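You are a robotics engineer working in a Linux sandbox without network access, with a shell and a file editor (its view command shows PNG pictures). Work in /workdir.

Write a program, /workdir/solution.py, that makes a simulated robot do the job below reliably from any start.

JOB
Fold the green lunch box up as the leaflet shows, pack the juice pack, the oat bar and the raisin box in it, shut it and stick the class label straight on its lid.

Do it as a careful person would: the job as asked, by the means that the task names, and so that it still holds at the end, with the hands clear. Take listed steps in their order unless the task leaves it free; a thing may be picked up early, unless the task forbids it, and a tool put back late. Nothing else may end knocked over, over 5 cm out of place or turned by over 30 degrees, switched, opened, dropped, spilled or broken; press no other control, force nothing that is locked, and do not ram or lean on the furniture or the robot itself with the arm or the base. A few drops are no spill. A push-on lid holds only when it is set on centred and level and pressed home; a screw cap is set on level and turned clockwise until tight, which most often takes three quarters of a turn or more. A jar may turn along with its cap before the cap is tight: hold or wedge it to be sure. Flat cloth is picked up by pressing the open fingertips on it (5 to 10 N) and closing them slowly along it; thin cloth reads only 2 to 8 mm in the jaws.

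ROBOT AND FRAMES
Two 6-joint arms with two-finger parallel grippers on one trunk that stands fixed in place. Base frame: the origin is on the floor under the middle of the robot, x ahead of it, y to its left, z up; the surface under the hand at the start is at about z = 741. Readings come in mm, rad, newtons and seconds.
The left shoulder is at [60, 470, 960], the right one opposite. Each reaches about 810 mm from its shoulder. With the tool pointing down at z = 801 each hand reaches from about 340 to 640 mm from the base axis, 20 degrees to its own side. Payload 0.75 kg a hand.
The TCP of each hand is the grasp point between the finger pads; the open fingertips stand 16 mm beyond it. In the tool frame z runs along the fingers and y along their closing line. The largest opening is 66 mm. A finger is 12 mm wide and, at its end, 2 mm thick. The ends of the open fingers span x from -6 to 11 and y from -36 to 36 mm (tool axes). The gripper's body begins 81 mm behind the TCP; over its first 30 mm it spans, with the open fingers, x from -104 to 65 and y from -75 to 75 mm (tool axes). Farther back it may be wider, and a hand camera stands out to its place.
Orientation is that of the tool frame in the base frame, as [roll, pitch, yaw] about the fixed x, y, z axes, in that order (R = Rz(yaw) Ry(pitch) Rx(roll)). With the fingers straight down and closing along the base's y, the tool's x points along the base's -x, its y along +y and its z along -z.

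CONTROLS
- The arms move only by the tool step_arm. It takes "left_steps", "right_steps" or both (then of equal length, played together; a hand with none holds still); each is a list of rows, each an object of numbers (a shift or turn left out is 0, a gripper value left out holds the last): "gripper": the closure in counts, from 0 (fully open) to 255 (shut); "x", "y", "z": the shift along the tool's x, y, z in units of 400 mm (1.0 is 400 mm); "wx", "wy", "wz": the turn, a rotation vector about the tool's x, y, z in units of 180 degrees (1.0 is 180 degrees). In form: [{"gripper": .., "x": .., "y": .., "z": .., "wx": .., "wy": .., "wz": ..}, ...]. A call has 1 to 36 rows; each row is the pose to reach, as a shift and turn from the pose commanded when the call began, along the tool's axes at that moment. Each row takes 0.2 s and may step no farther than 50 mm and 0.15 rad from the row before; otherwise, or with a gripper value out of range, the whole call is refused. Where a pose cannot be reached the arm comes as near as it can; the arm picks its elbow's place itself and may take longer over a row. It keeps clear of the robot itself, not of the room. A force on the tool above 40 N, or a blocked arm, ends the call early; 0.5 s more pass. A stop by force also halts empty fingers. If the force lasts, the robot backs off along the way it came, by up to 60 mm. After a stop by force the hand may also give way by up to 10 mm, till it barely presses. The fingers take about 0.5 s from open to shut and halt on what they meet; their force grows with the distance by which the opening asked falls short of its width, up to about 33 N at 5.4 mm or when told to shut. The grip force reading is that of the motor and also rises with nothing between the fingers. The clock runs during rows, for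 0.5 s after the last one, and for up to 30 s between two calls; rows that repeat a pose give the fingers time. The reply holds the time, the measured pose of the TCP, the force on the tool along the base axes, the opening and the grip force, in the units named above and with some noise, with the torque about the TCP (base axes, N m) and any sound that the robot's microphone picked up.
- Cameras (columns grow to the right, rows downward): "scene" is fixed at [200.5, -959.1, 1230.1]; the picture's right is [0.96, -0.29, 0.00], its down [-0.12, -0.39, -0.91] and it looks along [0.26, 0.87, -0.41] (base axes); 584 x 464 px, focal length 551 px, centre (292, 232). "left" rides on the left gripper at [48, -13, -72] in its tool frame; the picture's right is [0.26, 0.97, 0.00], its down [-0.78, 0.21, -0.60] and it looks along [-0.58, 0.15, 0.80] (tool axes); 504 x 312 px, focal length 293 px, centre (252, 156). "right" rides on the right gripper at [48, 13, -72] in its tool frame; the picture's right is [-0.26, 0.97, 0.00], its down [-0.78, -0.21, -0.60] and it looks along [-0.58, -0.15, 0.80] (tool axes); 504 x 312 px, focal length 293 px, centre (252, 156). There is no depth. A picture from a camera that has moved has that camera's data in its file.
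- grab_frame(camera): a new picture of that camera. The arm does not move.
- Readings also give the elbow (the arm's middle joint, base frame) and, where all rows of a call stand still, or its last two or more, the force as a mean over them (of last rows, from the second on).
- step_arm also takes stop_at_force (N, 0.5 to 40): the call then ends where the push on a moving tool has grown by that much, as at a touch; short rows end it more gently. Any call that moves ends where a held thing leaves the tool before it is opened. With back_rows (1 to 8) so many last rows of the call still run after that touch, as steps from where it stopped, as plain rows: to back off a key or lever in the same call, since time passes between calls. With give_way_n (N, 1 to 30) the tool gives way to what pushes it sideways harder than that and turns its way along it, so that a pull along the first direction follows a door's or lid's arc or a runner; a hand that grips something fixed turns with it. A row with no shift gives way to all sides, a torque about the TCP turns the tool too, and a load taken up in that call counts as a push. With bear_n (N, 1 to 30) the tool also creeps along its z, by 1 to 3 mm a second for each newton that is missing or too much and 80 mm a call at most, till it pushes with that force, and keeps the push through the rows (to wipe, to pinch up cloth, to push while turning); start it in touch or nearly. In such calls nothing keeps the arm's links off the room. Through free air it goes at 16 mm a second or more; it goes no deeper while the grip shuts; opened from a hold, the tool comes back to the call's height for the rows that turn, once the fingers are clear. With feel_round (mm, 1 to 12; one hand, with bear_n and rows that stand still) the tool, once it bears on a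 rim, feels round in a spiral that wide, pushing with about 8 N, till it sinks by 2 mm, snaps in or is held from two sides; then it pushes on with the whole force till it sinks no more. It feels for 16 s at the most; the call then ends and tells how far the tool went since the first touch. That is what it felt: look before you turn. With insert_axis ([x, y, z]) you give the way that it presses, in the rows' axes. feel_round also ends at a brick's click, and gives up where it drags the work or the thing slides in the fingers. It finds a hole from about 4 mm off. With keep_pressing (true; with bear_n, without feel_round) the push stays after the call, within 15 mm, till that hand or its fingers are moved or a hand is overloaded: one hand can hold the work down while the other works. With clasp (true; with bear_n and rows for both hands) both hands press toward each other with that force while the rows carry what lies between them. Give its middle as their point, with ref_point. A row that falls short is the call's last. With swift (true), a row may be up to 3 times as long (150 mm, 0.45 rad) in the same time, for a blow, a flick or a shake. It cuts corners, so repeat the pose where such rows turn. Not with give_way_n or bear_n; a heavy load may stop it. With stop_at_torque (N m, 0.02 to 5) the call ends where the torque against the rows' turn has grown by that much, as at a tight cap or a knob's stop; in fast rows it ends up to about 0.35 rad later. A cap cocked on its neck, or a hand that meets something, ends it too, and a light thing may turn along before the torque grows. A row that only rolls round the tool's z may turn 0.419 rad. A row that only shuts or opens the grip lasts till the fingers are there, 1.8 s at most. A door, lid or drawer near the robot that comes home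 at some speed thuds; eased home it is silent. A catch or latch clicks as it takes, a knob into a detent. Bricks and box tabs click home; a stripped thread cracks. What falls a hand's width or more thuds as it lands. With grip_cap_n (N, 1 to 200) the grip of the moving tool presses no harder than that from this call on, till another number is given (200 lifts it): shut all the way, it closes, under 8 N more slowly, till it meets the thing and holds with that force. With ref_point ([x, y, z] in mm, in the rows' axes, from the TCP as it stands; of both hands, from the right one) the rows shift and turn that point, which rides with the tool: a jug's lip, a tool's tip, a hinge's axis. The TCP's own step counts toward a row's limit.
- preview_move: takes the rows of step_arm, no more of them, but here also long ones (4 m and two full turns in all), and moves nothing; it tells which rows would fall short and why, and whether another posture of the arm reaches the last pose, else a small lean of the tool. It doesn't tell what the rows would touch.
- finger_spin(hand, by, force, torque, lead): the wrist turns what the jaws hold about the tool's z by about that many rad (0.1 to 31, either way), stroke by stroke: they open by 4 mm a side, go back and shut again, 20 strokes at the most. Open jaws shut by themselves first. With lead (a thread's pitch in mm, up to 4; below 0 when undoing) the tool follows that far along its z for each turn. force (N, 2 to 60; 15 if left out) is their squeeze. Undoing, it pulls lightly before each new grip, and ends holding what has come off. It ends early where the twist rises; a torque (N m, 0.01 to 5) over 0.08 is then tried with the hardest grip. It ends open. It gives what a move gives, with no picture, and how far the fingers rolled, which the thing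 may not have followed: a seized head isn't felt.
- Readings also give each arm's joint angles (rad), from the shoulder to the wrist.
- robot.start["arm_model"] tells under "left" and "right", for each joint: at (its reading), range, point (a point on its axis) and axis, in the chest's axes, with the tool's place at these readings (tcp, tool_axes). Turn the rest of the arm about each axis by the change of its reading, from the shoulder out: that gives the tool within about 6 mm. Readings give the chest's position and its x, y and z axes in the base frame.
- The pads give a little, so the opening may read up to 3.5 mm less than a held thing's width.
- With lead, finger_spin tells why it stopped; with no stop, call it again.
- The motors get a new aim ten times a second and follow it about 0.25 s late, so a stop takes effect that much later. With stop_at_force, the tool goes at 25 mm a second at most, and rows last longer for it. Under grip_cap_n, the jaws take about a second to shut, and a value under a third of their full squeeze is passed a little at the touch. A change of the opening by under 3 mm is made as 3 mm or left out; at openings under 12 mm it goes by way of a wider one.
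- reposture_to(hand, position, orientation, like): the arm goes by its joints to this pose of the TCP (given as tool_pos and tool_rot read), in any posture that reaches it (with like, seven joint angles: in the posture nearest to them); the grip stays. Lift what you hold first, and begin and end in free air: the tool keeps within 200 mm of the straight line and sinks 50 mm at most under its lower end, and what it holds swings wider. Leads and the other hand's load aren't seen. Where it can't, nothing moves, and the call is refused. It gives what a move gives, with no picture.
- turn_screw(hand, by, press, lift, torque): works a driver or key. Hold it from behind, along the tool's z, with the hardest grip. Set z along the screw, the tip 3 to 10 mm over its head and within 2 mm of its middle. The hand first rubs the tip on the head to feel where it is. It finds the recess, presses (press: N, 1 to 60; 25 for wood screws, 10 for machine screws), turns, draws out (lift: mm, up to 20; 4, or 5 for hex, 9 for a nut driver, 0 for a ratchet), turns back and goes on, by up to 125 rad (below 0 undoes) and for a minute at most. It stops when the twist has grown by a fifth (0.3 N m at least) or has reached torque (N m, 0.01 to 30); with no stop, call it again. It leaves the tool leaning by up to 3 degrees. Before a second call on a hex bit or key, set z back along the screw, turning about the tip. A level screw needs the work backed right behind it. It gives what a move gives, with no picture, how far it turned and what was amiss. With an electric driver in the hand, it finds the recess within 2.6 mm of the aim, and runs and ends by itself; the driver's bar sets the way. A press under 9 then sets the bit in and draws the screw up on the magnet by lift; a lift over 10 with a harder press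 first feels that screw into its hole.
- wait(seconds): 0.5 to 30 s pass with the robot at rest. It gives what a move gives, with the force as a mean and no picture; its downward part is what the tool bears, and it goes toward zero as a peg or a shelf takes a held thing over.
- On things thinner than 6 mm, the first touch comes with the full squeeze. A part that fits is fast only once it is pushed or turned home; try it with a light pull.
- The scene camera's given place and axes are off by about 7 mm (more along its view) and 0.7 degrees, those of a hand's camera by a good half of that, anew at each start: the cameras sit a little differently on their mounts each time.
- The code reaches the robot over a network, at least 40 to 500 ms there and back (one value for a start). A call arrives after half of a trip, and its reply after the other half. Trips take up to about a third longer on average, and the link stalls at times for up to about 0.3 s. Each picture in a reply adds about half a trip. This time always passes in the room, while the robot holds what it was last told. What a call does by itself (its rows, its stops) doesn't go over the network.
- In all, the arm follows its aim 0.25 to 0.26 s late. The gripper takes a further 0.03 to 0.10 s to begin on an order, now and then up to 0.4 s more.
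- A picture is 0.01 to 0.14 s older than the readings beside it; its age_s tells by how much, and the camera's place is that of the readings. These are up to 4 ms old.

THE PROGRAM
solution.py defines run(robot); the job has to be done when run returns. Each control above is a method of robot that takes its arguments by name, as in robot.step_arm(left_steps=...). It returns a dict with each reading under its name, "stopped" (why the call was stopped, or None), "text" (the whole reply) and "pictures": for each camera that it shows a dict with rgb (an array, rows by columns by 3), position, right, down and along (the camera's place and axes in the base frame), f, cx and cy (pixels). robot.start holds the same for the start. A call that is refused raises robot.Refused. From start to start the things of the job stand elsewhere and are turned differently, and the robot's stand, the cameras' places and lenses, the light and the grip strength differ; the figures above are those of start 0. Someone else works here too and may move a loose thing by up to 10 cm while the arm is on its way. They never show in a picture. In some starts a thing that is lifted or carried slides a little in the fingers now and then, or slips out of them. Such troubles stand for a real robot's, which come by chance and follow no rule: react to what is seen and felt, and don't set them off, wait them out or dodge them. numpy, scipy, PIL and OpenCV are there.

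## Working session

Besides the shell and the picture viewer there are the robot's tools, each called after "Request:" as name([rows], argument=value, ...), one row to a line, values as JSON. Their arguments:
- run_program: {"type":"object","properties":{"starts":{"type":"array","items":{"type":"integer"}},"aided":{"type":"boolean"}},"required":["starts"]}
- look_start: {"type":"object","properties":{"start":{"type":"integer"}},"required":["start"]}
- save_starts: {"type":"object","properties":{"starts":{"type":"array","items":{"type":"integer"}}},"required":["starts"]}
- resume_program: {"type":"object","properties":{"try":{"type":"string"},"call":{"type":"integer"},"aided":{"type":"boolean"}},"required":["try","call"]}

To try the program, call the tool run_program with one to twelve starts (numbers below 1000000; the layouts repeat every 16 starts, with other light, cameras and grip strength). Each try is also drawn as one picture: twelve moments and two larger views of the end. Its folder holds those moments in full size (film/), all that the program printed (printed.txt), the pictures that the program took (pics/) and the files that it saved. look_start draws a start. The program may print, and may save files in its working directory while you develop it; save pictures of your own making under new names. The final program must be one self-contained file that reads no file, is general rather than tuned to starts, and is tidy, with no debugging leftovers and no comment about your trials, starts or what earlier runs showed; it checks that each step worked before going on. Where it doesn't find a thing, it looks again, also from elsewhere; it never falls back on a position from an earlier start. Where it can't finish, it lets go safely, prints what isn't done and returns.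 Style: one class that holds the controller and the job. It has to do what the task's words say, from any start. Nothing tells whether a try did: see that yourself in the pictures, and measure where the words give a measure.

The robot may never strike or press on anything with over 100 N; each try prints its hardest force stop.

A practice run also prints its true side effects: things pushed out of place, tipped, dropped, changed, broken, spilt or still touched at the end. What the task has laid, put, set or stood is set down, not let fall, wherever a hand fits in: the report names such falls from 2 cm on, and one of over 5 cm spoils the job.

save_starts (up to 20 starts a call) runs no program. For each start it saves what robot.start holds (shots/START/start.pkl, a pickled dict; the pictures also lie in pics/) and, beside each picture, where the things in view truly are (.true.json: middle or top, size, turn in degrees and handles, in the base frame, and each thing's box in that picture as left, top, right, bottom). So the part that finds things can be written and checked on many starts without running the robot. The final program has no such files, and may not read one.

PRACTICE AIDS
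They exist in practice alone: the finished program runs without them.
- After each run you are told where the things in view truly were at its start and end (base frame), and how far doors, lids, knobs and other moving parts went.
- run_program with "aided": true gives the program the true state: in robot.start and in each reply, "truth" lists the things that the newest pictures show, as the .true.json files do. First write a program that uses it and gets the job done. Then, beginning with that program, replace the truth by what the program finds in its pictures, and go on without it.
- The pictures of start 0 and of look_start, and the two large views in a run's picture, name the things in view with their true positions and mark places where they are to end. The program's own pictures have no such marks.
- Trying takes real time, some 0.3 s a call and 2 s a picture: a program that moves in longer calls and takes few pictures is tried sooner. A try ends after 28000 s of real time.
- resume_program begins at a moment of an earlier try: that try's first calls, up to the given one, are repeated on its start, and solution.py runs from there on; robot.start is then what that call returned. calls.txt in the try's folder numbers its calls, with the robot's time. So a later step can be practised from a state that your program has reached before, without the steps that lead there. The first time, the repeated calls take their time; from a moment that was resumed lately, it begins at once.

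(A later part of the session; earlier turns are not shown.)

```bash
cd /workdir && python3 - <<'E'
import sys; sys.path.insert(0,'/workdir/dev')
from ed import *
drop('fetching','grasp','release')
put('70','''
    def taking(self, name, hand, pitch, rolls=(0,)):
        """A piece of food that is taken askew lines up with the jaws."""
        width, hold = FOOD[name][0][0], self.hold_on(name, pitch)

        def plan(roll, skew, end):
            held = self.things[name].pose @ turn(Z, end + skew) @ shift(0.3 * width * abs(sin(roll)) * Z) @ turn(Y, roll) @ hold
            return dict(enter=[self.at_tip(shift(height * Z) @ held, min(width + 26 + abs(skew), OPEN)) for height in (90, 35, 0)],
                        grip=[self.at_tip(held, 0)], leave=[self.at_tip(shift(height * Z) @ held, 0) for height in (12, 45)])

        def act(legs, **_):
            self.move(legs['enter'], stride=15)
            self.move(legs['grip'], stride=OPEN, dwell=12, grip_cap_n=GENTLE_GRIP)
            self.move(legs['leave'], stride=12)
            if not self.holds(name):
                raise Setback(f'the fingers missed the {name}')
            self.load = [(self.things.pop(name).body, shift(TIP) @ inv(hold))]

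        skews = (0, 12, -12, 24, -24)[:2 + len(rolls)]
        return Stroke(f'take the {name}', plan, act, choices(roll=rolls, skew=skews, end=(0, 180)), touching=[name], hands=[hand], subject=name)

    def put_down(self, name, legs):
        if not self.holds(name):
            raise Slipped(f'the {name} has left the fingers')
        self.move(legs['enter'], stride=12, dwell=1)
        self.move(legs['leave'][:1], stride=OPEN, dwell=3, grip_cap_n=FULL_GRIP)
        self.load = []
        self.move(legs['leave'], stride=15)

    def setting_aside(self, name, hand, pitch):
        """Sets a piece of food down within easy reach, as far from the middle of the work as the table allows."""
        size = FOOD[name][0]
        body = solid(corners(*np.outer(size, (-0.5, 0.5))))
        places = np.array([(*(SHOULDER[hand][:2] + polar(r, a)), a - 90) for r in range(260, 590, 20) for a in range(-90, 91, 3)])
        poses = standing(places[np.argsort(-norm(places[:, :2] - self.middle[:2], axis=1))], self.state[TABLE] + size[2] / 2)
        others = self.cloud(self.room_bodies([name]) + self.box_bodies())
        free = (pose for pose in poses[self.overlap(poses, body.corners / 2) > 0] if self.gap([(body, pose)], others, 40) > 36)

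        def plan(pose):
            held = pose @ self.hold_on(name, pitch)
            return dict(enter=[self.at_tip(shift(height * Z) @ held, 0) for height in (45, 0)],
                        leave=[self.at_tip(shift(height * Z) @ held, size[0] + 20) for height in (0, 80)])

        def act(legs, pose):
            self.put_down(name, legs)
            self.things[name] = SimpleNamespace(body=body, pose=pose)

        return Stroke(f'set the {name} aside', plan, act, choices(pose=list(itertools.islice(free, 60))), touching=[name], hands=[hand], subject=None)

    def carry(self, pairs, may_shift=True):
        """Of pairs of strokes that take a thing and put it down, makes one. False if the thing is out of reach."""
        pairs = [(take, put._replace(after=take)) for take, put in pairs if self.choose(take._replace(moving=self.panels))]
        if pairs:
            put = self.get_ready([put for _, put in pairs], may_shift)[0]
            self.perform(put.after, may_shift=False)
            self.perform(put._replace(after=None), may_shift=False)
        return bool(pairs)

    def set_aside(self, name):
        self.seek(name)
        ways = itertools.product(HANDS, (19, 5, 32, 45))
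        if not self.carry([(self.taking(name, *way, (0, 14, -14)), self.setting_aside(name, *way)) for way in ways], may_shift=False):
            raise Setback(f'the {name} is out of reach')

    def feel_table(self, place):
        """Touches down at a place. If the table reaches that far, it is known from then on."""
        def plan(pitch, heading):
            pose = shift(place) @ turn(Z, heading) @ frame(ORIGIN, vec(sin(pitch), 0, -cos(pitch)), Y)
            return dict(enter=[self.at_tip(shift(height * Z) @ pose, 0) for height in (70, 6)], press=[self.at_tip(shift(-5 * Z) @ pose, 0)])

        def act(legs, **_):
            self.move(legs['enter'], stride=15)
            self.move(legs['press'], stride=3, dwell=1, push=12)
            held_up = (self.tool() - self.forward(self.hand, self.aim[self.hand] + self.offsets(self.hand)))[2, 3]
            self.move(legs['enter'][::-1])
            if held_up > 5:
                self.widen_table([place + 25 * unit(self.middle - place)])
            return held_up > 5

        stroke = Stroke('feel the table', plan, act, choices(pitch=(0, 20), heading=range(0, 360, 60)), subject=None)
        return self.choose(stroke) and self.perform(stroke, may_shift=False)

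    def widen_table(self, points):
        self.on_table += list(points)
        self.table = ConvexHull(np.array(self.on_table)[:, :2]).equations - (0, 0, 25)

    def make_room(self):
        """Feels how far the table goes on beyond the food, and sets the food down there."""
        self.done.add('room')
        ways = {name: self.things[name].pose[:3, 3] - self.middle for name in FOOD if name in self.things}
        if ways:
            for aside in (0, 14, -14, 28, -28):
                any(self.feel_table(self.middle + (*polar(reach, bearing(sum(ways.values())) + aside), 0)) for reach in (620, 540))
        for name in sorted(ways, key=lambda name: -norm(ways[name])):
            self.set_aside(name)

    def pack(self, name):
        self.seek(name)
        if not self.carry([(self.taking(name, *way), self.laying(name, *way)) for way in itertools.product(HANDS, (19, 15, 24))]):
            self.set_aside(name)

    def get_ready(self, strokes, may_shift=True):
        """Chooses the first of the strokes that is within reach, sliding the box till there is one."""
        for _ in range(8):
            choice = next(filter(None, map(self.choose, strokes)), None)
            if choice:
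                return choice
            if not may_shift:
                break
            if not self.make_way(strokes):
                if 'room' in self.done:
                    raise Setback(f'there is no room to {strokes[0].name}')
                self.make_room()
                return self.get_ready(strokes)
        raise Setback(f'the hand cannot get there to {strokes[0].name}')

    def recheck(self, subject):
        """Looks whether the box or another thing is still there; if not, finds it anew and returns False."""
        if subject == 'box':
            self.loosen(1.0, 0.5)
            if self.observe([self.snap('scene'), self.snap(self.hand)], scales=(2.5, 1, 1)):
                return True
            self.review()
        elif subject is None or self.find(self.snap(self.hand), subject, np.r_[self.things[subject].pose[:2, 3], self.state[TABLE]], 50):
            return True
        else:
            self.seek(subject)
        return False

    def dragging(self, places):
        """Drags the box along places under the fingertips; it cannot be turned that way."""
        spot = vec(0, 0, LID_TOP) if 'lid' in self.done else vec(0, 30 * (self.angle('back') < 40), CARD)

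        def plan(pitch, heading):
            poses = standing(places, self.state[TABLE]) @ shift(spot) @ turn(Z, heading) @ frame(-pitch * X, vec(sin(pitch), 0, -cos(pitch)), Y)
            return dict(enter=[self.at_tip(shift(height * Z) @ poses[0], OPEN) for height in (80, 8, 1)],
                        lead=[self.at_tip(pose, OPEN) for pose in poses],
                        leave=[self.at_tip(shift(height * Z) @ poses[-1], OPEN) for height in (5, 90)])

        def act(legs, **_):
            self.move(legs['enter'], stride=15)
            self.move(legs['lead'][:1], push=10, dwell=1)
            self.move(legs['lead'], stride=15, push=10)
            self.move(legs['leave'])
            self.state = self.placed(places[-1])
            self.review(slide=20)

        variants = choices(pitch=(0,), heading=(90, -90)) + choices(pitch=(28,), heading=range(0, 360, 45))
        return self.moving_along(Stroke('drag the box', plan, act, variants if 'lid' in self.done or not self.packed else []))

    def moving_along(self, stroke):
        """A stroke that takes the whole box along need keep clear of it only as the hand goes in."""
        panels = self.cloud(self.box_bodies())
        variants = [variant for variant in stroke.variants
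                    if all(self.gap(self.hand_bodies('left', pose), panels) > 1 for pose, _ in stroke.plan(**variant)['enter'])]
        return stroke._replace(variants=variants, moving=self.panels)
''')
rep("return Stroke('slide the box', plan, act, choices(angles=angles, x=(28, -28), lean=(0, 25, -25), flip=(1, -1)), self.panels)","return self.moving_along(Stroke('slide the box', plan, act, choices(angles=angles, x=(28, -28), lean=(0, 25, -25), flip=(1, -1))))")
rep("lean - 90, flip, poses, depth=24)","lean - 90, flip, poses, depth=20 if self.packed else 24)")
rep("""                return self.perform(slide, may_shift=False)
        raise Setback(f'there is no room to {strokes[0].name}')
""","""                self.perform(slide, may_shift=False)
                return True
        return False
""")
rep("""Its subject is a thing's name, or None for the box.
Stroke = namedtuple('Stroke', 'name plan act variants moving touching support swept hands subject',
                    defaults=((), (), ORIGIN[None], ORIGIN[None], HANDS, None))""","""Its subject is looked at once more before it begins.
# It can be made only where the stroke that it comes after can be made too.
Stroke = namedtuple('Stroke', 'name plan act variants moving touching support swept hands subject after',
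                    defaults=((), (), ORIGIN[None], ORIGIN[None], HANDS, 'box', None))""")
rep("""self.obstacles(hand, stroke.touching, PARKED), panels):
                return stroke, hand, qs[0], variant
""","""self.obstacles(hand, stroke.touching, PARKED), panels):
                return (stroke, hand, qs[0], variant) if not stroke.after or self.choose(stroke.after) else None
""")
rep("""        points = np.vstack([apply(pose, body.corners) for body, pose in self.room_bodies()[1:] + self.box_bodies()[:1]])
        self.table = ConvexHull(points[:, :2]).equations - (0, 0, 25)
""","""        self.middle = self.state[:3].copy()
        self.widen_table(np.vstack([apply(pose, body.corners) for body, pose in self.room_bodies()[1:] + self.box_bodies()[:1]]))
""")
rep("        self.things = {}\n","        self.things = {}\n        self.middle, self.on_table, self.table = None, [], None\n")
rep("SETTING_TIME = 8\n","LID_TOP = 60.0\nSETTING_TIME = 8\n")
rep("shift(vec(13, 0, 61))","shift(vec(13, 0, LID_TOP))")
rep("hands=[hand])\n\n    def pack","touching=[name], hands=[hand])\n\n    def pack")
s=open('/workdir/dev/mock.py').read().replace("not hasattr(s,'table')","s.table is None")
s=s.replace("                s.put(h)\n","""                s.put(h)
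                p=apply(inv(BENCH),apply(s.cmd[h],TIP))
                if s.doing.startswith('feel') and p[2]<0 and p[0]>0 and p[1]>-640: s.L[h+'_joint angles']=np.insert(J.inverse(h,[shift(-p[2]*Z)@s.cmd[h]],1)[0]*JOINT_SIGN[h],2,0)
""")
s=s.replace("s.cmd[h]=P; s.q[h]=min((J.inverse(h,[P],b)[0] for b in(1,-1)),key=lambda q:norm(q-near))","s.cmd[h]=P; q=min((J.inverse(h,[P],b)[0] for b in(1,-1)),key=lambda q:norm(q-near)); s.q[h]=q-J.lag(q,0)")
s=s.replace("apply(inv(BENCH),apply(s.cmd[h],TIP))","apply(inv(BENCH),apply(J.links(h,s.q[h])[-1],TIP))").replace("[shift(-p[2]*Z)@s.cmd[h]]","[shift(-p[2]*Z)@J.links(h,s.q[h])[-1]]")
open('/workdir/dev/mock.py','w').write(s)
s=open('/workdir/dev/harness.py').read().replace("'tries','packed')","'tries','packed','middle','on_table')").replace("np.int32(x) for x in v.values()","np.int32(x[:2,3] if np.ndim(x)==2 else x) for x in v.values()")
open('/workdir/dev/harness.py','w').write(s)
E
sed -i 's/slides $(grep -c sliding $f)/slides $(grep -Ec "sliding|dragging" $f) aside $(grep -c aside $f)/' dev/mall.sh
echo "def test(j): j.run()" | python3 dev/build.py; time dev/mall.sh 1 2 3 6 7 11 14 15 34 40 26 42 27 45 21 22| cut -c7-
```

```text
1 cpu 36 pics 120 strokes 23 slides 7 aside 0 t 464.8 AttributeError("'Dev' object has no attribute 'release'")
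2 cpu 20 pics 93 strokes 18 slides 2 aside 0 t 337.2 AttributeError("'Dev' object has no attribute 'release'")
3 cpu 43 pics 117 strokes 22 slides 6 aside 0 t 480.8 AttributeError("'Dev' object has no attribute 'release'")
6 cpu 12 pics 44 strokes 5 slides 1 aside 1 t 120.6 Setback("folding the box {'drag the box': 1, 'lift the front': 1, 'feel the table': 3}")
7 cpu 7 pics 48 strokes 7 slides 0 aside 1 t 132.4 Setback("folding the box {'lift the front': 1, 'fold the front': 1, 'lift the left back ear': 1, 'feel the table': 4}")
11 cpu 21 pics 60 strokes 10 slides 3 aside 1 t 196.0 Setback("folding the box {'lift the front': 1, 'drag the box': 1, 'slide the box': 2, 'fold the front': 1, 'lift the left back ear': 1, 'feel the table': 4}")
14 cpu 49 pics 140 strokes 28 slides 12 aside 0 t 539.6 AttributeError("'Dev' object has no attribute 'release'")
15 cpu 16 pics 56 strokes 10 slides 1 aside 1 t 191.6 Setback("folding the box {'lift the front': 1, 'fold the front': 1, 'lift the right back ear': 1, 'slide the box': 1, 'fold the back': 1, 'feel the table': 5}")
34 cpu 35 pics 62 strokes 11 slides 4 aside 1 t 194.4 Setback("folding the box {'drag the box': 2, 'lift the front': 1, 'slide the box': 2, 'fold the front': 1, 'lift the right back ear': 1, 'feel the table': 4}")
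40 cpu 42 pics 115 strokes 22 slides 6 aside 0 t 450.0 AttributeError("'Dev' object has no attribute 'release'")
26 cpu 9 pics 34 strokes 4 slides 0 aside 1 t 108.0 Setback("folding the box {'feel the table': 4}")
42 cpu 15 pics 42 strokes 6 slides 1 aside 1 t 139.8 Setback("folding the box {'drag the box': 1, 'lift the front': 1, 'feel the table': 4}")
27 cpu 16 pics 51 strokes 7 slides 2 aside 1 t 153.4 Setback("folding the box {'drag the box': 1, 'lift the front': 1, 'slide the box': 1, 'fold the front': 1, 'feel the table': 3}")
45 cpu 25 pics 59 strokes 11 slides 2 aside 1 t 204.0 Setback("folding the box {'lift the front': 1, 'slide the box': 2, 'fold the front': 1, 'lift the left back ear': 1, 'fold the back': 1, 'feel the table': 5}")
21 cpu 20 pics 101 strokes 20 slides 4 aside 0 t 383.6 AttributeError("'Dev' object has no attribute 'release'")
22 cpu 24 pics 100 strokes 20 slides 4 aside 0 t 375.2 AttributeError("'Dev' object has no attribute 'release'")
real	3m25.966s
user	6m9.835s
sys	0m21.142s
```

```bash
cd /workdir && python3 - <<'E'
import sys; sys.path.insert(0,'/workdir/dev')
from ed import *
rep("""            if not self.holds(name):
                raise Slipped(f'the {name} is gone')
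            self.move(legs['enter'], stride=12, dwell=1)
            self.packed[name] = x
            self.release(legs)
""","""            self.put_down(name, legs)
            self.packed[name] = x
""")
rep("if 'the box' not in name)","if name.split()[0] in ('lift', 'fold', 'lock', 'shut', 'pack', 'set'))")
E
tail -12 /tmp/mo_26.txt; grep -h SETBACK /tmp/mo_{6,7,11,15,34,42,27,45}.txt
```

```text
START 26 cpu 9 pics 34
DO 58 t86 feel the table feel_table r 0 0 @265 114 -68 r619/-139
DO 62 t90 feel the table feel_table r 20 0 @265 114 -68 r619/-139
DO 66 t95 feel the table feel_table r 0 0 @265 114 -68 r619/-139
DO 70 t99 feel the table feel_table r 0 0 @265 114 -68 r619/-139
SETBACK the hand cannot get there to set the juice pack aside
test:1980 run:1864 Setback("folding the box {'feel the table': 4}")
== MARK end 81 t 108.0 cpu 9

SETBACK the hand cannot get there to set the oat bar aside
SETBACK the hand cannot get there to set the juice pack aside
SETBACK the hand cannot get there to set the raisin box aside
SETBACK the hand cannot get there to set the juice pack aside
SETBACK the hand cannot get there to set the raisin box aside
SETBACK the hand cannot get there to set the juice pack aside
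SETBACK the hand cannot get there to set the raisin box aside
SETBACK the hand cannot get there to set the juice pack aside
```

```bash
cd /workdir && python3 - <<'E'
import sys; sys.path.insert(0,'/workdir/dev')
from ed import *
rep("polar(r, a)), a - 90)","polar(r, a)), a + (-45 if pitch > 0 else 135))")
rep("ways = itertools.product(HANDS, (19, 5, 32, 45))","ways = itertools.product(HANDS, (-19, -5, 19, -32, -45))")
E
echo "def test(j): j.run()" | python3 dev/build.py; time dev/mall.sh 1 2 3 6 7 11 14 15 34 40 26 42 27 45 21 22| cut -c7-170
```

```text
1 cpu 64 pics 171 strokes 37 slides 9 aside 0 t 693.8 
2 cpu 45 pics 149 strokes 34 slides 3 aside 1 t 556.8 
3 cpu 63 pics 168 strokes 36 slides 7 aside 0 t 706.2 
6 cpu 90 pics 181 strokes 46 slides 8 aside 3 t 704.6 
7 cpu 67 pics 177 strokes 46 slides 8 aside 3 t 760.4 
11 cpu 77 pics 181 strokes 47 slides 8 aside 3 t 733.2 
14 cpu 78 pics 195 strokes 43 slides 15 aside 0 t 788.2 
15 cpu 31 pics 61 strokes 16 slides 1 aside 3 t 250.6 Setback('there is no room to fold the left front ear')
34 cpu 114 pics 187 strokes 49 slides 10 aside 3 t 772.8 
40 cpu 63 pics 175 strokes 39 slides 9 aside 1 t 742.8 
26 cpu 33 pics 47 strokes 12 slides 1 aside 3 t 198.8 Setback('there is no room to fold the front')
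42 cpu 83 pics 175 strokes 46 slides 7 aside 3 t 749.6 
27 cpu 71 pics 192 strokes 49 slides 11 aside 3 t 784.8 
45 cpu 41 pics 64 strokes 17 slides 2 aside 3 t 260.4 Setback('there is no room to fold the left front ear')
21 cpu 33 pics 144 strokes 32 slides 5 aside 0 t 569.2 
22 cpu 38 pics 143 strokes 32 slides 5 aside 0 t 546.0 
real	8m38.051s
user	15m24.982s
sys	0m48.452s
```

```bash
cd /workdir && python3 dev/top.py 3 15 26 45; grep DO /tmp/mo_14.txt | cut -d' ' -f4- | cut -c1-90 | sed 's/ the / /' | awk '{$3="";print}' | paste -sd';' ; python3 dev/build.py <<'E'
def test(j):
    j.survey(); j.things={}
    def w(st): print(st.name,st.plan.__qualname__.split('.')[1]); j.why(st)
    w(j.raising_front()); j.state=j.bent({'front':28}); w(j.raising_front()); j.state=j.bent({'front':85})
    w(j.raising_back('left')); j.state=j.bent({'left back ear':28}); w(j.raising_back('left')); j.state=j.bent({'back':85})
    w(j.turning_ear('left front ear')); w(j.turning_ear('left back ear')); j.state=j.bent({f'{s} {e} ear':75 for s in SIDES for e in('front','back')})
    w(j.heeling('left')); j.state=j.bent({'left outer':27}); w(j.creasing('left')); j.state=j.bent({'left outer':53}); w(j.rolling('left'))
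    j.state=j.bent({n:89 for n in j.panels if n not in('floor','lid','flap') and 'wing' not in n})
    w(j.turning_wing('left',(60,48))); j.state=j.bent({'left wing':83,'right wing':83}); w(j.curling_flap()); w(j.tucking())
E
python3 dev/mock.py 0 | grep -v -e '-180' | grep -Ev '^(260|360|460|660)'
```

```text
drag box  l 28 90 @506 25 -124 r630/-79;lift front  r 40 -40 -12 -1 @466 -15 -124 r610/-172;fold front  r 140 38 35 25 -1 @466 -15 -124 r610/-172;slide box  r [82 87] 28 25 -1 @466 -15 -124 r610/-172;slide box  r [82 87] -28 -25 1 @506 -55 -34 r609/-77;lift left  ear pinching l 50 78 12 1 @506 5 46 r644/92;slide box  r [82 87] -28 -25 1 @506 5 46 r651/-1;fold back  l 145 35 -1 @586 -55 -34 r743/11;slide box  r [82 87] 28 -25 1 @586 -55 -34 r670/-72;fold left  ear turning_ear r 142 10 1 @486 -115 36 r554/-4;fold left  ear turning_ear r 110 45 1 @486 -115 36 r554/-4;slide box  r [82 87] -28 0 1 @486 -115 36 r554/-4;fold left  heeling r 53 -10 -1 @546 -115 16 r602/-20;slide box  r [82 87] -28 -25 1 @546 -115 16 r602/-20;fold left  creasing r 94 -6 -10 1 @486 -35 56 r609/10;slide box  r [82 87] 28 -25 1 @486 -35 56 r609/10;slide box  l [82 87] -28 -25 1 @526 -15 -44 r673/2;fold right  ear turning_ear r 142 -5 -1 @486 -15 -124 r623/-171;slide box  r [82 87] 28 25 -1 @486 -15 -124 r623/-171;fold right  ear turning_ear r 110 45 -1 @526 -155 -164 r562/162;fold right  heeling r 53 0 -1 @526 -155 -164 r562/162;slide box  r [82 87] 28 25 1 @526 -155 -164 r562/162;fold right  creasing r 94 6 0 -1 @566 -135 -174 r607/152;slide box  r [82 87] 28 25 -1 @566 -135 -174 r607/152;lock left  rolling r 22 -1 @526 -115 -54 r586/-91;lock right  rolling r 26 1 @526 -115 -54 r586/-91;take juice  taking r 0 0 0 @526 -115 -54 r586/-91;pack juice  laying r 51 @526 -115 -54 r586/-91;take raisin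  taking r 0 0 0 @526 -115 -54 r586/-91;pack raisin  laying r -51 @526 -115 -54 r586/-91;slide box  r [89 89] 28 0 -1 @526 -115 -54 r586/-91;take oat  taking r 0 0 180 @526 -115 -74 r586/-111;pack oat  laying r -2 @526 -115 -74 r586/-111;slide box  r [89 89] 28 0 -1 @526 -115 -74 r586/-111;fold left  turning_wing r 146 60 -1 @486 -335 -44 r447/-62;fold right  turning_wing r 105 0 1 @486 -335 -44 r447/-62;fold right  turning_wing r 146 60 1 @486 -335 -44 r447/-62;fold flap  r 100 -10 0 -1 @486 -335 -44 r447/-62;shut lid  r 0 0 -1 @486 -335 -44 r447/-62;slide box  r [89 89] 28 25 -1 @486 -335 -44 r447/-62;take label  l 18 @486 -55 176 r676/-133;stick label  sticking l 28 0 @486 -55 176 r676/-133;press label  smoothing r 25 180 @486 -55 176 r595/132
START 0 cpu 10 pics 30
lift the front pinching
310 ###########################+########
410 ###########################+########
510 ########+++#############+.+.+.+#####
560 #####++.....++#########+.......+####
610 ##++...........++###+.............+#
fold the front raising_front
147 38 35 25 1 {'back': 0, 'table': -2}
147 38 35 25 -1 {'back': 0, 'table': -2}
147 38 35 -25 1 {'back': 1, 'table': -2}
147 38 -35 25 1 {'back': 0, 'table': -2}
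147 62 35 25 1 {'back': 0, 'table': -2}
147 38 35 -25 -1 {'back': 1, 'table': -2}
147 38 -35 25 -1 {'back': 0, 'table': -2}
147 38 -35 -25 1 {'back': 0, 'table': -2}
147 62 35 25 -1 {'back': 0, 'table': -2}
147 62 35 -25 1 {'back': 1, 'table': -2}
147 62 -35 25 1 {'back': 0, 'table': -2}
147 38 -35 -25 -1 {'back': 1, 'table': -2}
147 62 35 -25 -1 {'back': 1, 'table': -2}
147 62 -35 25 -1 {'back': 0, 'table': -2}
147 62 -35 -25 1 {'back': 0, 'table': -2}
147 62 -35 -25 -1 {'back': 1, 'table': -2}
310 ####################################
410 ######+#####+###########++...++#####
510 ###+...........+#####.............##
560 ##++...........++###+.............+#
610 ##+.............+##+...............+
lift the left back ear pinching
310 ##################################++
410 ###################################+
510 ........+#######################+...
560 ...................++##########+....
610 .....................++#######......
fold the back raising_back
310 ..........+####+.........######+++++
410 .............#####+.++..+##+........
510 ..............++##++#####+..........
560 ................++++++##+...........
610 .................+...+++............
fold the left front ear turning_ear
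142 10 -1 {'lid': -17, 'flap': -13, 'left wing': -17}
142 25 1 {'lid': -10, 'flap': -9, 'left wing': -10}
142 25 -1 {'lid': -17, 'flap': -21, 'left wing': -14}
142 -5 -1 {'flap': 1}
310 +............++#####################
410 +............+#####################+
510 ..............+###########+.........
560 ..............+#######++............
610 ...............#####+...............
fold the left back ear turning_ear
130 45 1 {'front': 1}
130 45 -1 {'front': -7}
130 43 1 {'lid': 1}
130 43 -1 {'front': -4}
130 50 1 {'front': -6}
120 45 -1 {'front': -5}
130 50 -1 {'front': -11}
120 43 -1 {'front': -4}
110 45 -1 {'front': -3}
120 50 -1 {'front': -9}
110 43 -1 {'front': -1}
110 50 -1 {'front': -8}
310 ..+####.............+###########+...
410 ..................+#########........
510 .................+#####+............
560 .................+#++...............
fold the left outer heeling
310 ...++###########+...++##########++..
410 .......+#########+..+########+......
510 .........+#######+..+######.........
560 ..........+######+..######..........
610 ...........+#####+.+#####+..........
fold the left outer creasing
94 -6 0 -1 {'lid': -4, 'flap': -16}
94 -6 -10 -1 {'flap': -3}
310 .......+#+..........########+.......
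410 .........+.........+#######+........
510 ..................+#######..........
560 ..................+######+..........
610 ..................+#####+...........
lock the left wall rolling
310 ###+..............+#################
410 ................############+.......
510 .........++++++++...................
560 ........#####++.....................
610 .........##+........................
fold the left wing turning_wing
310 ..........+..+.......+####+++++.....
410 ...........+##++....+##+............
510 ...........+#+......................
560 ............++......................
fold the flap curling_flap
310 ########################++...++#####
410 #######################+.......+####
510 ###+..+#...#+..+######+.........+###
560 ###+...........+#####+...........+##
610 ####+.........+#####+.............+#
shut the lid tucking
310 ####################################
410 ####################################
510 ####+.........+#########.......#####
560 ####...........#######...........###
610 #.................##...............#
== MARK end 56 t 77.8 cpu 11
```

View /tmp/m.png

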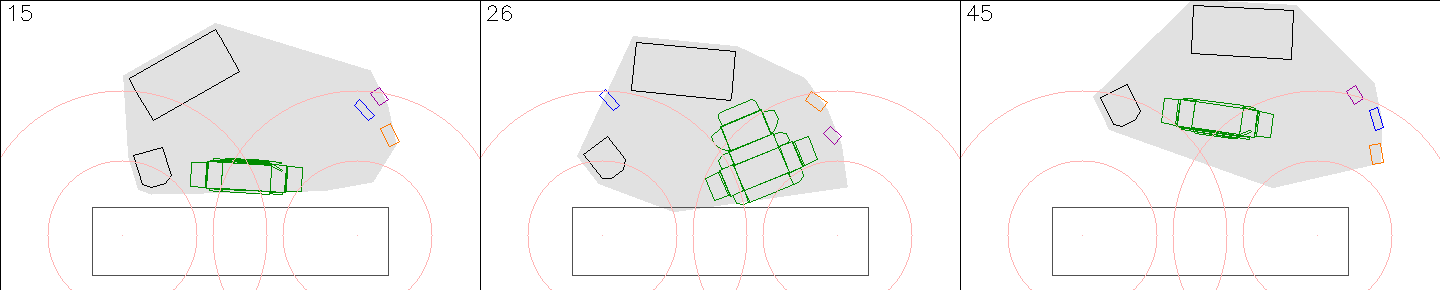

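```bash
cd /workdir && python3 - <<'E'
import sys; sys.path.insert(0,'/workdir/dev')
from core import *
for i in (15,45):
    j=fake(pickle.load(open('/workdir/shots/0/start.pkl','rb')))
    j.__dict__.update(pickle.loads(pickle.load(open(f'/tmp/mock{i}/log.pkl','rb'))['ck']['end']))
    print(j.state[:21],len(j.sliding(j.state[PLACE][None]).variants),len(j.dragging(j.state[PLACE][None]).variants))
    ch=j.choose; log=Counter()
    def c(s,*a): r=ch(s,*a); log[s.name,bool(r)]+=1; return r
    j.choose=c; j.perform=lambda *a,**k:print('perform')
    print(j.make_way(j.tray_strokes()),log)
E
```

```text
[292.  -26.  745.5 267.    0.   82.6  85.8   0.    0.    0.    0.    0.    0.    0.    0.    0.   28.    0.    0.    0.    0. ] 12 2
False Counter()
[527.  -70.  741.5 442.    0.   82.6  85.8   0.    0.    0.   28.    0.    0.    0.    0.    0.    0.    0.    0.    0.    0. ] 12 2
False Counter()
```

```bash
cd /workdir && python3 - <<'E'
import sys; sys.path.insert(0,'/workdir/dev')
from core import *
for i in (15,45):
    j=fake(pickle.load(open('/workdir/shots/0/start.pkl','rb')))
    j.__dict__.update(pickle.loads(pickle.load(open(f'/tmp/mock{i}/log.pkl','rb'))['ck']['end']))
    d=j.room_map()
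    for s in (j.sliding(j.state[PLACE][None]),j.dragging(j.state[PLACE][None])):
        print(s.name,max(r[0] for r,_ in j.scope(s,np.eye(4)[None],d)),max(r[0] for r,_ in j.scope(s,np.eye(4)[None],lambda m,p:np.full(len(m),99))),bool(j.choose(s)),s.variants[:2])
E
```

```text
slide the box 0.0 0.6219329801031427 True [{'angles': (np.float64(82.60000000000001), 87), 'x': 28, 'lean': 0, 'flip': 1}, {'angles': (np.float64(82.60000000000001), 87), 'x': 28, 'lean': 0, 'flip': -1}]
drag the box 0.0 0.474926838799379 False [{'pitch': 28, 'heading': 45}, {'pitch': 28, 'heading': 90}]
slide the box -0.05146680731634912 -0.05146680731634912 False [{'angles': (np.float64(82.60000000000001), 87), 'x': 28, 'lean': 0, 'flip': 1}, {'angles': (np.float64(82.60000000000001), 87), 'x': 28, 'lean': 0, 'flip': -1}]
drag the box -0.22379999999999997 -0.22379999999999997 False [{'pitch': 28, 'heading': 45}, {'pitch': 28, 'heading': 90}]
```

```bash
cd /workdir && python3 - <<'E'
import sys; sys.path.insert(0,'/workdir/dev')
from ed import *
rep("poses = standing(places[np.argsort(-norm(places[:, :2] - self.middle[:2], axis=1))], self.state[TABLE] + size[2] / 2)",
"""merit = norm(places[:, :2] - self.middle[:2], axis=1) - 0.5 * norm(places[:, :2] - SHOULDER[self.nearest_hand(self.things[name].pose[:3, 3])][:2], axis=1)
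        poses = standing(places[np.argsort(-merit)], self.state[TABLE] + size[2] / 2)""")
rep("choices(angles=angles, x=(28, -28), lean=(0, 25, -25), flip=(1, -1))))","variants))")
rep("        return self.moving_along(Stroke('slide the box'","""        variants = choices(angles=angles, x=(28, -28), lean=(0, 25, -25), flip=(1, -1))
        variants += [dict(variant, lean=variant['x']) for variant in choices(angles=angles, x=(45, -45), flip=(1, -1))]
        return self.moving_along(Stroke('slide the box'""")
rep("""            for bend in (1, -1):
                first =""","""            least = distance(np.eye(4)[None], swept)[0]
            if least > 19 or not self.choose(stroke._replace(variants=[variant], hands=[hand])):
                least = 19
            for bend in (1, -1):
                first =""")
rep("distance(moves[room > 0], swept) > 18","distance(moves[room > 0], swept) >= max(least, 1)")
rep("""        cost = np.where((rooms.max(0) > 0.05) & ~here, cost[:count] + 5 * cramp - 1500 * rooms.sum(0), np.inf)
""","""        stretch = np.min([norm(places[:, :2] - shoulder[:2], axis=1) for shoulder in SHOULDER.values()], 0).clip(440)
        cost = np.where((rooms.max(0) > 0.05) & ~here, cost[:count] + 5 * cramp + 3 * stretch - 1500 * rooms.sum(0), np.inf)
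""")
rep("""        self.survey()
        for what""","""        self.survey()
        if norm((self.middle - SHOULDER[self.nearest_hand(self.middle)])[:2]) > 500:
            self.make_room()
        for what""")
E
echo "def test(j): j.run()" | python3 dev/build.py; (time dev/mall.sh | cut -c7-170) > /tmp/mall.txt 2>&1 &
sleep 1; ls runs/068_start12/pics/*.png | wc -l; grep -n "^obs\|things" runs/068_start12/out.txt | tail -5 | cut -c1-200
```

```text
32
10:obs9 28 l ok 50/51 mv 0 0  | d[-1.1  3.6 -0.2] -0.1 t0 
11:obs10 31 r ok 107/115 mv 3 0  | d[-0.1  0.7 -0.2] -0.5 t0 
12:obs11 33 r ok 103/108 mv 0 0  | d[ 0.1  0.3 -0.5] -0.5 t0 
13:obs12 35 r ok 70/72 mv 0 -0  | d[-0.   0.6 -0.5] -0.5 t0 
14:obs13 37 r ok 57/60 mv 1 0  | d[ 0.3 -0.1 -0.2] -0.5 t0 
```

```bash
cd /workdir && python3 - <<'E'
import sys; sys.path.insert(0,'/workdir/dev')
from ed import *
put('60','''
    def lead(self, legs, push=0.0, early=False, dwell=SETTING_TIME):
        """Runs the legs of a grip on a panel's faces, with a push (N) where it turns back. False if it did not get that far."""
        try:
            self.move(legs['enter'], stride=12)
            self.move(legs['grip'], stride=8, dwell=2)
            if not 1.0 < self.width() < 5.0:
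                self.move(legs['enter'][::-1], stride=15)
                return False
            self.move(legs['lead'], push=push * early)
            self.move(legs['lead'][-1:] * 2, push=push)
            self.wait(dwell)
            self.move(legs['ease'] + legs['leave'])
            return True
        except Setback:
            self.let_go()
            return False

    def review(self, doubts=(), slide=6.0):
        """Looks what a stroke has done to the box, from more sides if the first look leaves it in doubt."""
        self.loosen(slide)
        views = [self.snap('scene'), self.snap(self.hand)]
        for attempt in range(5):
            if self.observe(views, doubts):
                return
            if attempt == 2:
                self.park(self.hand)
                self.find_box()
            toward = apply(turn(Z, self.state[YAW] + 50 * (-1) ** attempt), vec(0, -0.5, 1))
            hand_view = self.look(apply(self.footing(), vec(0, 20, 30)), toward, 260)
            views = [self.snap('scene'), hand_view]
        raise Setback('the box cannot be made out')

    def find_box(self):
        view = self.snap('scene')
        for blob in self.blobs(view, view.vote > 0, self.state[TABLE])[:3]:
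            before = self.state
            self.state = self.search([view], self.placed((*blob.place[:2], 0)), 200, np.arange(0, 360, 10))
            if self.observe([view]):
                return True
            self.state = before
        return False

    def recover(self):
        """Sets down what the hand holds, frees the fingers, and looks at the box anew."""
        if self.load and self.put_back:
            with contextlib.suppress(Setback):
                self.perform(self.put_back(), may_shift=False)
        self.let_go()
        self.review(slide=20)

    def run(self):
        self.survey()
        if norm((self.middle - SHOULDER[self.nearest_hand(self.middle)])[:2]) > 500:
            self.make_room()
        for what, is_done, advance in self.steps():
            setbacks = 0
            self.tries.clear()
            while not is_done():
                if setbacks > 2 or any(count > dict(lift=4, fold=2, lock=0, shut=1, pack=1, set=1).get(name.split()[0], 99)
                                       for name, count in self.tries.items() if name.split()[2] not in self.done or 'wing' in name):
                    raise Setback(f'{what} {list(self.tries)[-1]}')
                try:
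                    advance()
                except Setback as setback:
                    print('SETBACK', setback)
                    setbacks += 1
                    if 'no room' in str(setback):
                        raise
                    self.recover()
''')
drop('find_blank')
s=open(F('50')).read().replace('find_blank','find_box'); open(F('50'),'w').write(s)
rep("""shift(TIP) @ inv(hold))]
""","""shift(TIP) @ inv(hold))]
            self.put_back = lambda: self.setting_aside(name, hand, pitch, taken_from)
""")
rep("""        width, hold = FOOD[name][0][0], self.hold_on(name, pitch)
""","""        width, hold, taken_from = FOOD[name][0][0], self.hold_on(name, pitch), self.things[name].pose[:3, 3]
""")
rep("def setting_aside(self, name, hand, pitch):","def setting_aside(self, name, hand, pitch, origin):")
rep("SHOULDER[self.nearest_hand(self.things[name].pose[:3, 3])][:2], axis=1)","SHOULDER[self.nearest_hand(origin)][:2], axis=1)")
rep("self.setting_aside(name, *way)) for way in ways]","self.setting_aside(name, *way, self.things[name].pose[:3, 3])) for way in ways]")
rep("        self.load = []\n        self.push","        self.load, self.put_back = [], None\n        self.push")
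rep("""inv(self.hold_on_label(skew, flip)))]
""","""inv(self.hold_on_label(skew, flip)))]
            self.put_back = None
""")
rep("""            if self.lead(legs):
                self.state = self.placed(places[-1])
""","""            if self.lead(legs, dwell=0.5 if now > 80 else SETTING_TIME):
                self.state = self.placed(places[-1])
""")
s=open('/workdir/dev/harness.py').read()
s=s.replace("""                return st.act(legs,**v)
""","""                if st.name.split()[0] in s.watch: s.trace=True
                try: return st.act(legs,**v)
                finally:
                    s.trace=False
                    if st.name.split()[0] in('lift','fold','lock','shut'): s.S('  =')
                    if st.name.split()[0] in('pack','stick','press'): s.items()
""")
s=s.replace("""        return super().perform(*map(spy,strokes),**k)
""","""        s.ck['s%d'%s.robot.n]=pickle.dumps(dict({k:getattr(s,k) for k in KEEP if hasattr(s,k)},n=s.robot.n,truth=s.robot.truth)); s.last=s.robot.n
        return super().perform(*map(spy,strokes),**k)
    watch=()
    def items(s):
        T=s.robot.truth; b=T['back wall']; yaw=bearing(b['axis']); yaw=s.state[YAW]+wrap(yaw-s.state[YAW],180)
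        B=shift(vec(*b['centre'][:2],s.state[TABLE]))@turn(Z,yaw)@shift(-54*Y)
        print('  items',*['%s %s %.0f t%s;'%(n[:3],apply(inv(B),vec(*T[n]['centre'])).round(),wrap(T[n]['yaw']-yaw,180),T[n]['tilt']) for n in list(FOOD)+['class label'] if n in T and norm(vec(*T[n]['centre'])-B[:3,3])<120])
    def find(s,view,name,near,reach):
        rec=dict(view=(view.n,view.camera),name=name,near=near,reach=reach,state=s.state.copy(),things=pickle.dumps({n:(t.body.corners,t.pose) for n,t in s.things.items()}),casts={c:[np.median(x,0)] if x else [] for c,x in s.casts.items()})
        ok=super().find(view,name,near,reach); t=s.pics[view.n,view.camera]['truth'].get({'feeder':'class label'}.get(name,name)); s.finds.append(dict(rec,truth=t))
        if t and view.camera!='scene':
            P=shift(vec(*t['centre']))@turn(Z,t['yaw']); D=inv(P)@s.things[name].pose if ok else None
            if not ok or norm(D[:2,3])>5 or abs(wrap(bearing(D[:,0]),180))>4:
                print('find%d'%(len(s.finds)-1),view.n,name,reach,*([D[:3,3],round(wrap(bearing(D[:,0]),180))] if ok else ['FAIL']))
                if s.cheat and name in FOOD and (not ok or norm(D[:2,3])>9 or abs(wrap(bearing(D[:,0]),180))>8):
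                    P[2,3]=s.state[TABLE]+FOOD[name][0][2]/2; s.things[name]=SimpleNamespace(body=solid(corners(*np.outer(FOOD[name][0],(-.5,.5)))),pose=P); ok=True
        return ok
""")
s=s.replace("print('DO',s.robot.n,","print('DO',s.last,").replace("s.ck={}\n","s.ck={}; s.finds=[]\n").replace("ck=j.ck)","ck=j.ck,finds=j.finds)")
s=s.replace("st.name,st.plan.__qualname__.split('.')[1],","st.name.replace(' the ',' '),")
open('/workdir/dev/harness.py','w').write(s)
E
sed -i 's/"sliding|dragging"/"slide box|drag box"/' dev/mall.sh; sleep 500; cat /tmp/mall.txt
```

```text
(no output)
```

```bash
for i in $(seq 56); do [ -s /tmp/mall.txt ] && break; sleep 10; done; cat /tmp/mall.txt
```

```text
(no output)
```

```bash
for i in $(seq 56); do [ -s /tmp/mall.txt ] && break; sleep 10; done; cat /tmp/mall.txt | awk '{printf "%s:%s/%s/%s", $1,$7,$9,$11; for(i=14;i<=NF;i++) printf " %s",$i; printf "; "}'
```

```text
0:35/6/0; 1:37/8/0; 2:34/3/1; 3:46/8/3; 4:36/8/0; 5:31/4/0; 6:46/8/3; 7:47/8/3; 8:34/5/0; 9:48/8/3; 10:31/4/0; 11:45/6/3; 12:35/6/0; 13:43/5/3; 14:47/8/3; 15:45/5/3; 18:45/7/3; 34:44/7/3; 21:32/5/0; 22:33/5/0; 23:35/7/0; 40:43/8/2; 26:48/9/3; 42:38/10/0; 27:42/8/3 Setback('there is no room to stick the label on'); 44:46/7/3; 45:45/5/3; 30:39/10/0; 46:44/6/3; 31:49/10/3; ://; real://; user://; sys://; 
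```

```bash
cd /workdir && python3 - <<'E'
import sys; sys.path.insert(0,'/workdir/dev')
from ed import *
rep("return self.moving_along(Stroke('slide the box', plan, act, variants))","return self.moving_along(Stroke('slide the box', plan, act, variants if self.angle('lid') < 20 else []))")
s=open('/workdir/dev/mock.py').read().replace("open('/workdir/solution.py').read()","open(os.environ.get('SOL','/workdir/solution.py')).read()"); open('/workdir/dev/mock.py','w').write(s)
open('/workdir/dev/mall.sh','w').write('''#!/bin/bash
# all stands on the mock; strokes/slides/asides
cd /workdir; cp solution.py /tmp/sol_mock.py; export SOL=/tmp/sol_mock.py; A=${@:-$(seq 0 15) 18 34 21 22 23 40 26 42 27 44 45 30 46 31}
printf '%s\\n' $A | xargs -P2 -I{} sh -c 'OMP_NUM_THREADS=1 OPENBLAS_NUM_THREADS=1 python dev/mock.py {} > /tmp/mo_{}.txt 2>&1'
for i in $A; do f=/tmp/mo_$i.txt; echo -n "$i:$(grep -c ^DO $f)/$(grep -Ec 'slide box|drag box' $f)/$(grep -c 'DO.*aside' $f)$(grep -Eo '[A-Za-z]*(Setback|Error)\\(.*' $f | tail -1) "; done; echo
''')
E
python3 dev/build.py <<'E'
def test(j):
    j.cheat=True; j.watch=('lock','shut'); j.run()
E
python3 dev/mock.py 21 | grep -v '^  [>=]' | tail -12; (dev/mall.sh > /tmp/mall.txt 2>&1 &) ; sleep 2
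```

```text
DO 182 t218 slide box l [87 87] 28 0 1 @399 361 51 r356/69
DO 182 t228 fold left outer l 53 0 1 @379 401 101 r326/113
DO 205 t241 fold right outer l 94 6 0 -1 @379 401 101 r326/113
DO 217 t255 slide box l [87 87] 28 0 -1 @379 401 101 r326/113
DO 217 t266 fold left outer l 94 -6 0 1 @379 441 81 r320/86
DO 240 t278 lock left wall l 22 1 @379 441 81 r320/86
DO 311 t317 lock right wall l 22 -1 @379 441 81 r320/86
DO 385 t369 take juice pack l 0 0 180 @379 441 81 r320/86
DO 391 t382 pack juice pack l 51 @379 441 81 r320/86
test:2026 run:1891 <lambda>:1874 pack:1625 carry:1634 perform:1982 perform:909 act:1979 items:1985 KeyError('back wall')
== MARK end 399 t 387.0 cpu 21
```

```bash
cd /workdir && pkill -f mall.sh; pkill -f xargs; pkill -f mock.py; python3 - <<'E'
s=open('/workdir/dev/harness.py').read()
a="""        s.ck['s%d'%s.robot.n]=pickle.dumps(dict({k:getattr(s,k) for k in KEEP if hasattr(s,k)},n=s.robot.n,truth=s.robot.truth)); s.last=s.robot.n
"""
s=s.replace(a,'').replace("    watch=()\n","    def get_ready(s,*a):\n        r=super().get_ready(*a)\n"+a+"        return r\n    watch=()\n")
s=s.replace("    def items(s):\n","    def items(s):\n        if MOCK: return\n")
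open('/workdir/dev/harness.py','w').write(s)
E
python3 dev/build.py < dev/last_test.py; python3 dev/mock.py 21 | grep -v '^  [>=]' | tail -3;  (dev/mall.sh > /tmp/mall.txt 2>&1 &) ; sleep 2
```

```text
DO 553 t559 press label down l 0 0 @359 461 41 r299/43
== MARK end 570 t 569.6 cpu 29
```

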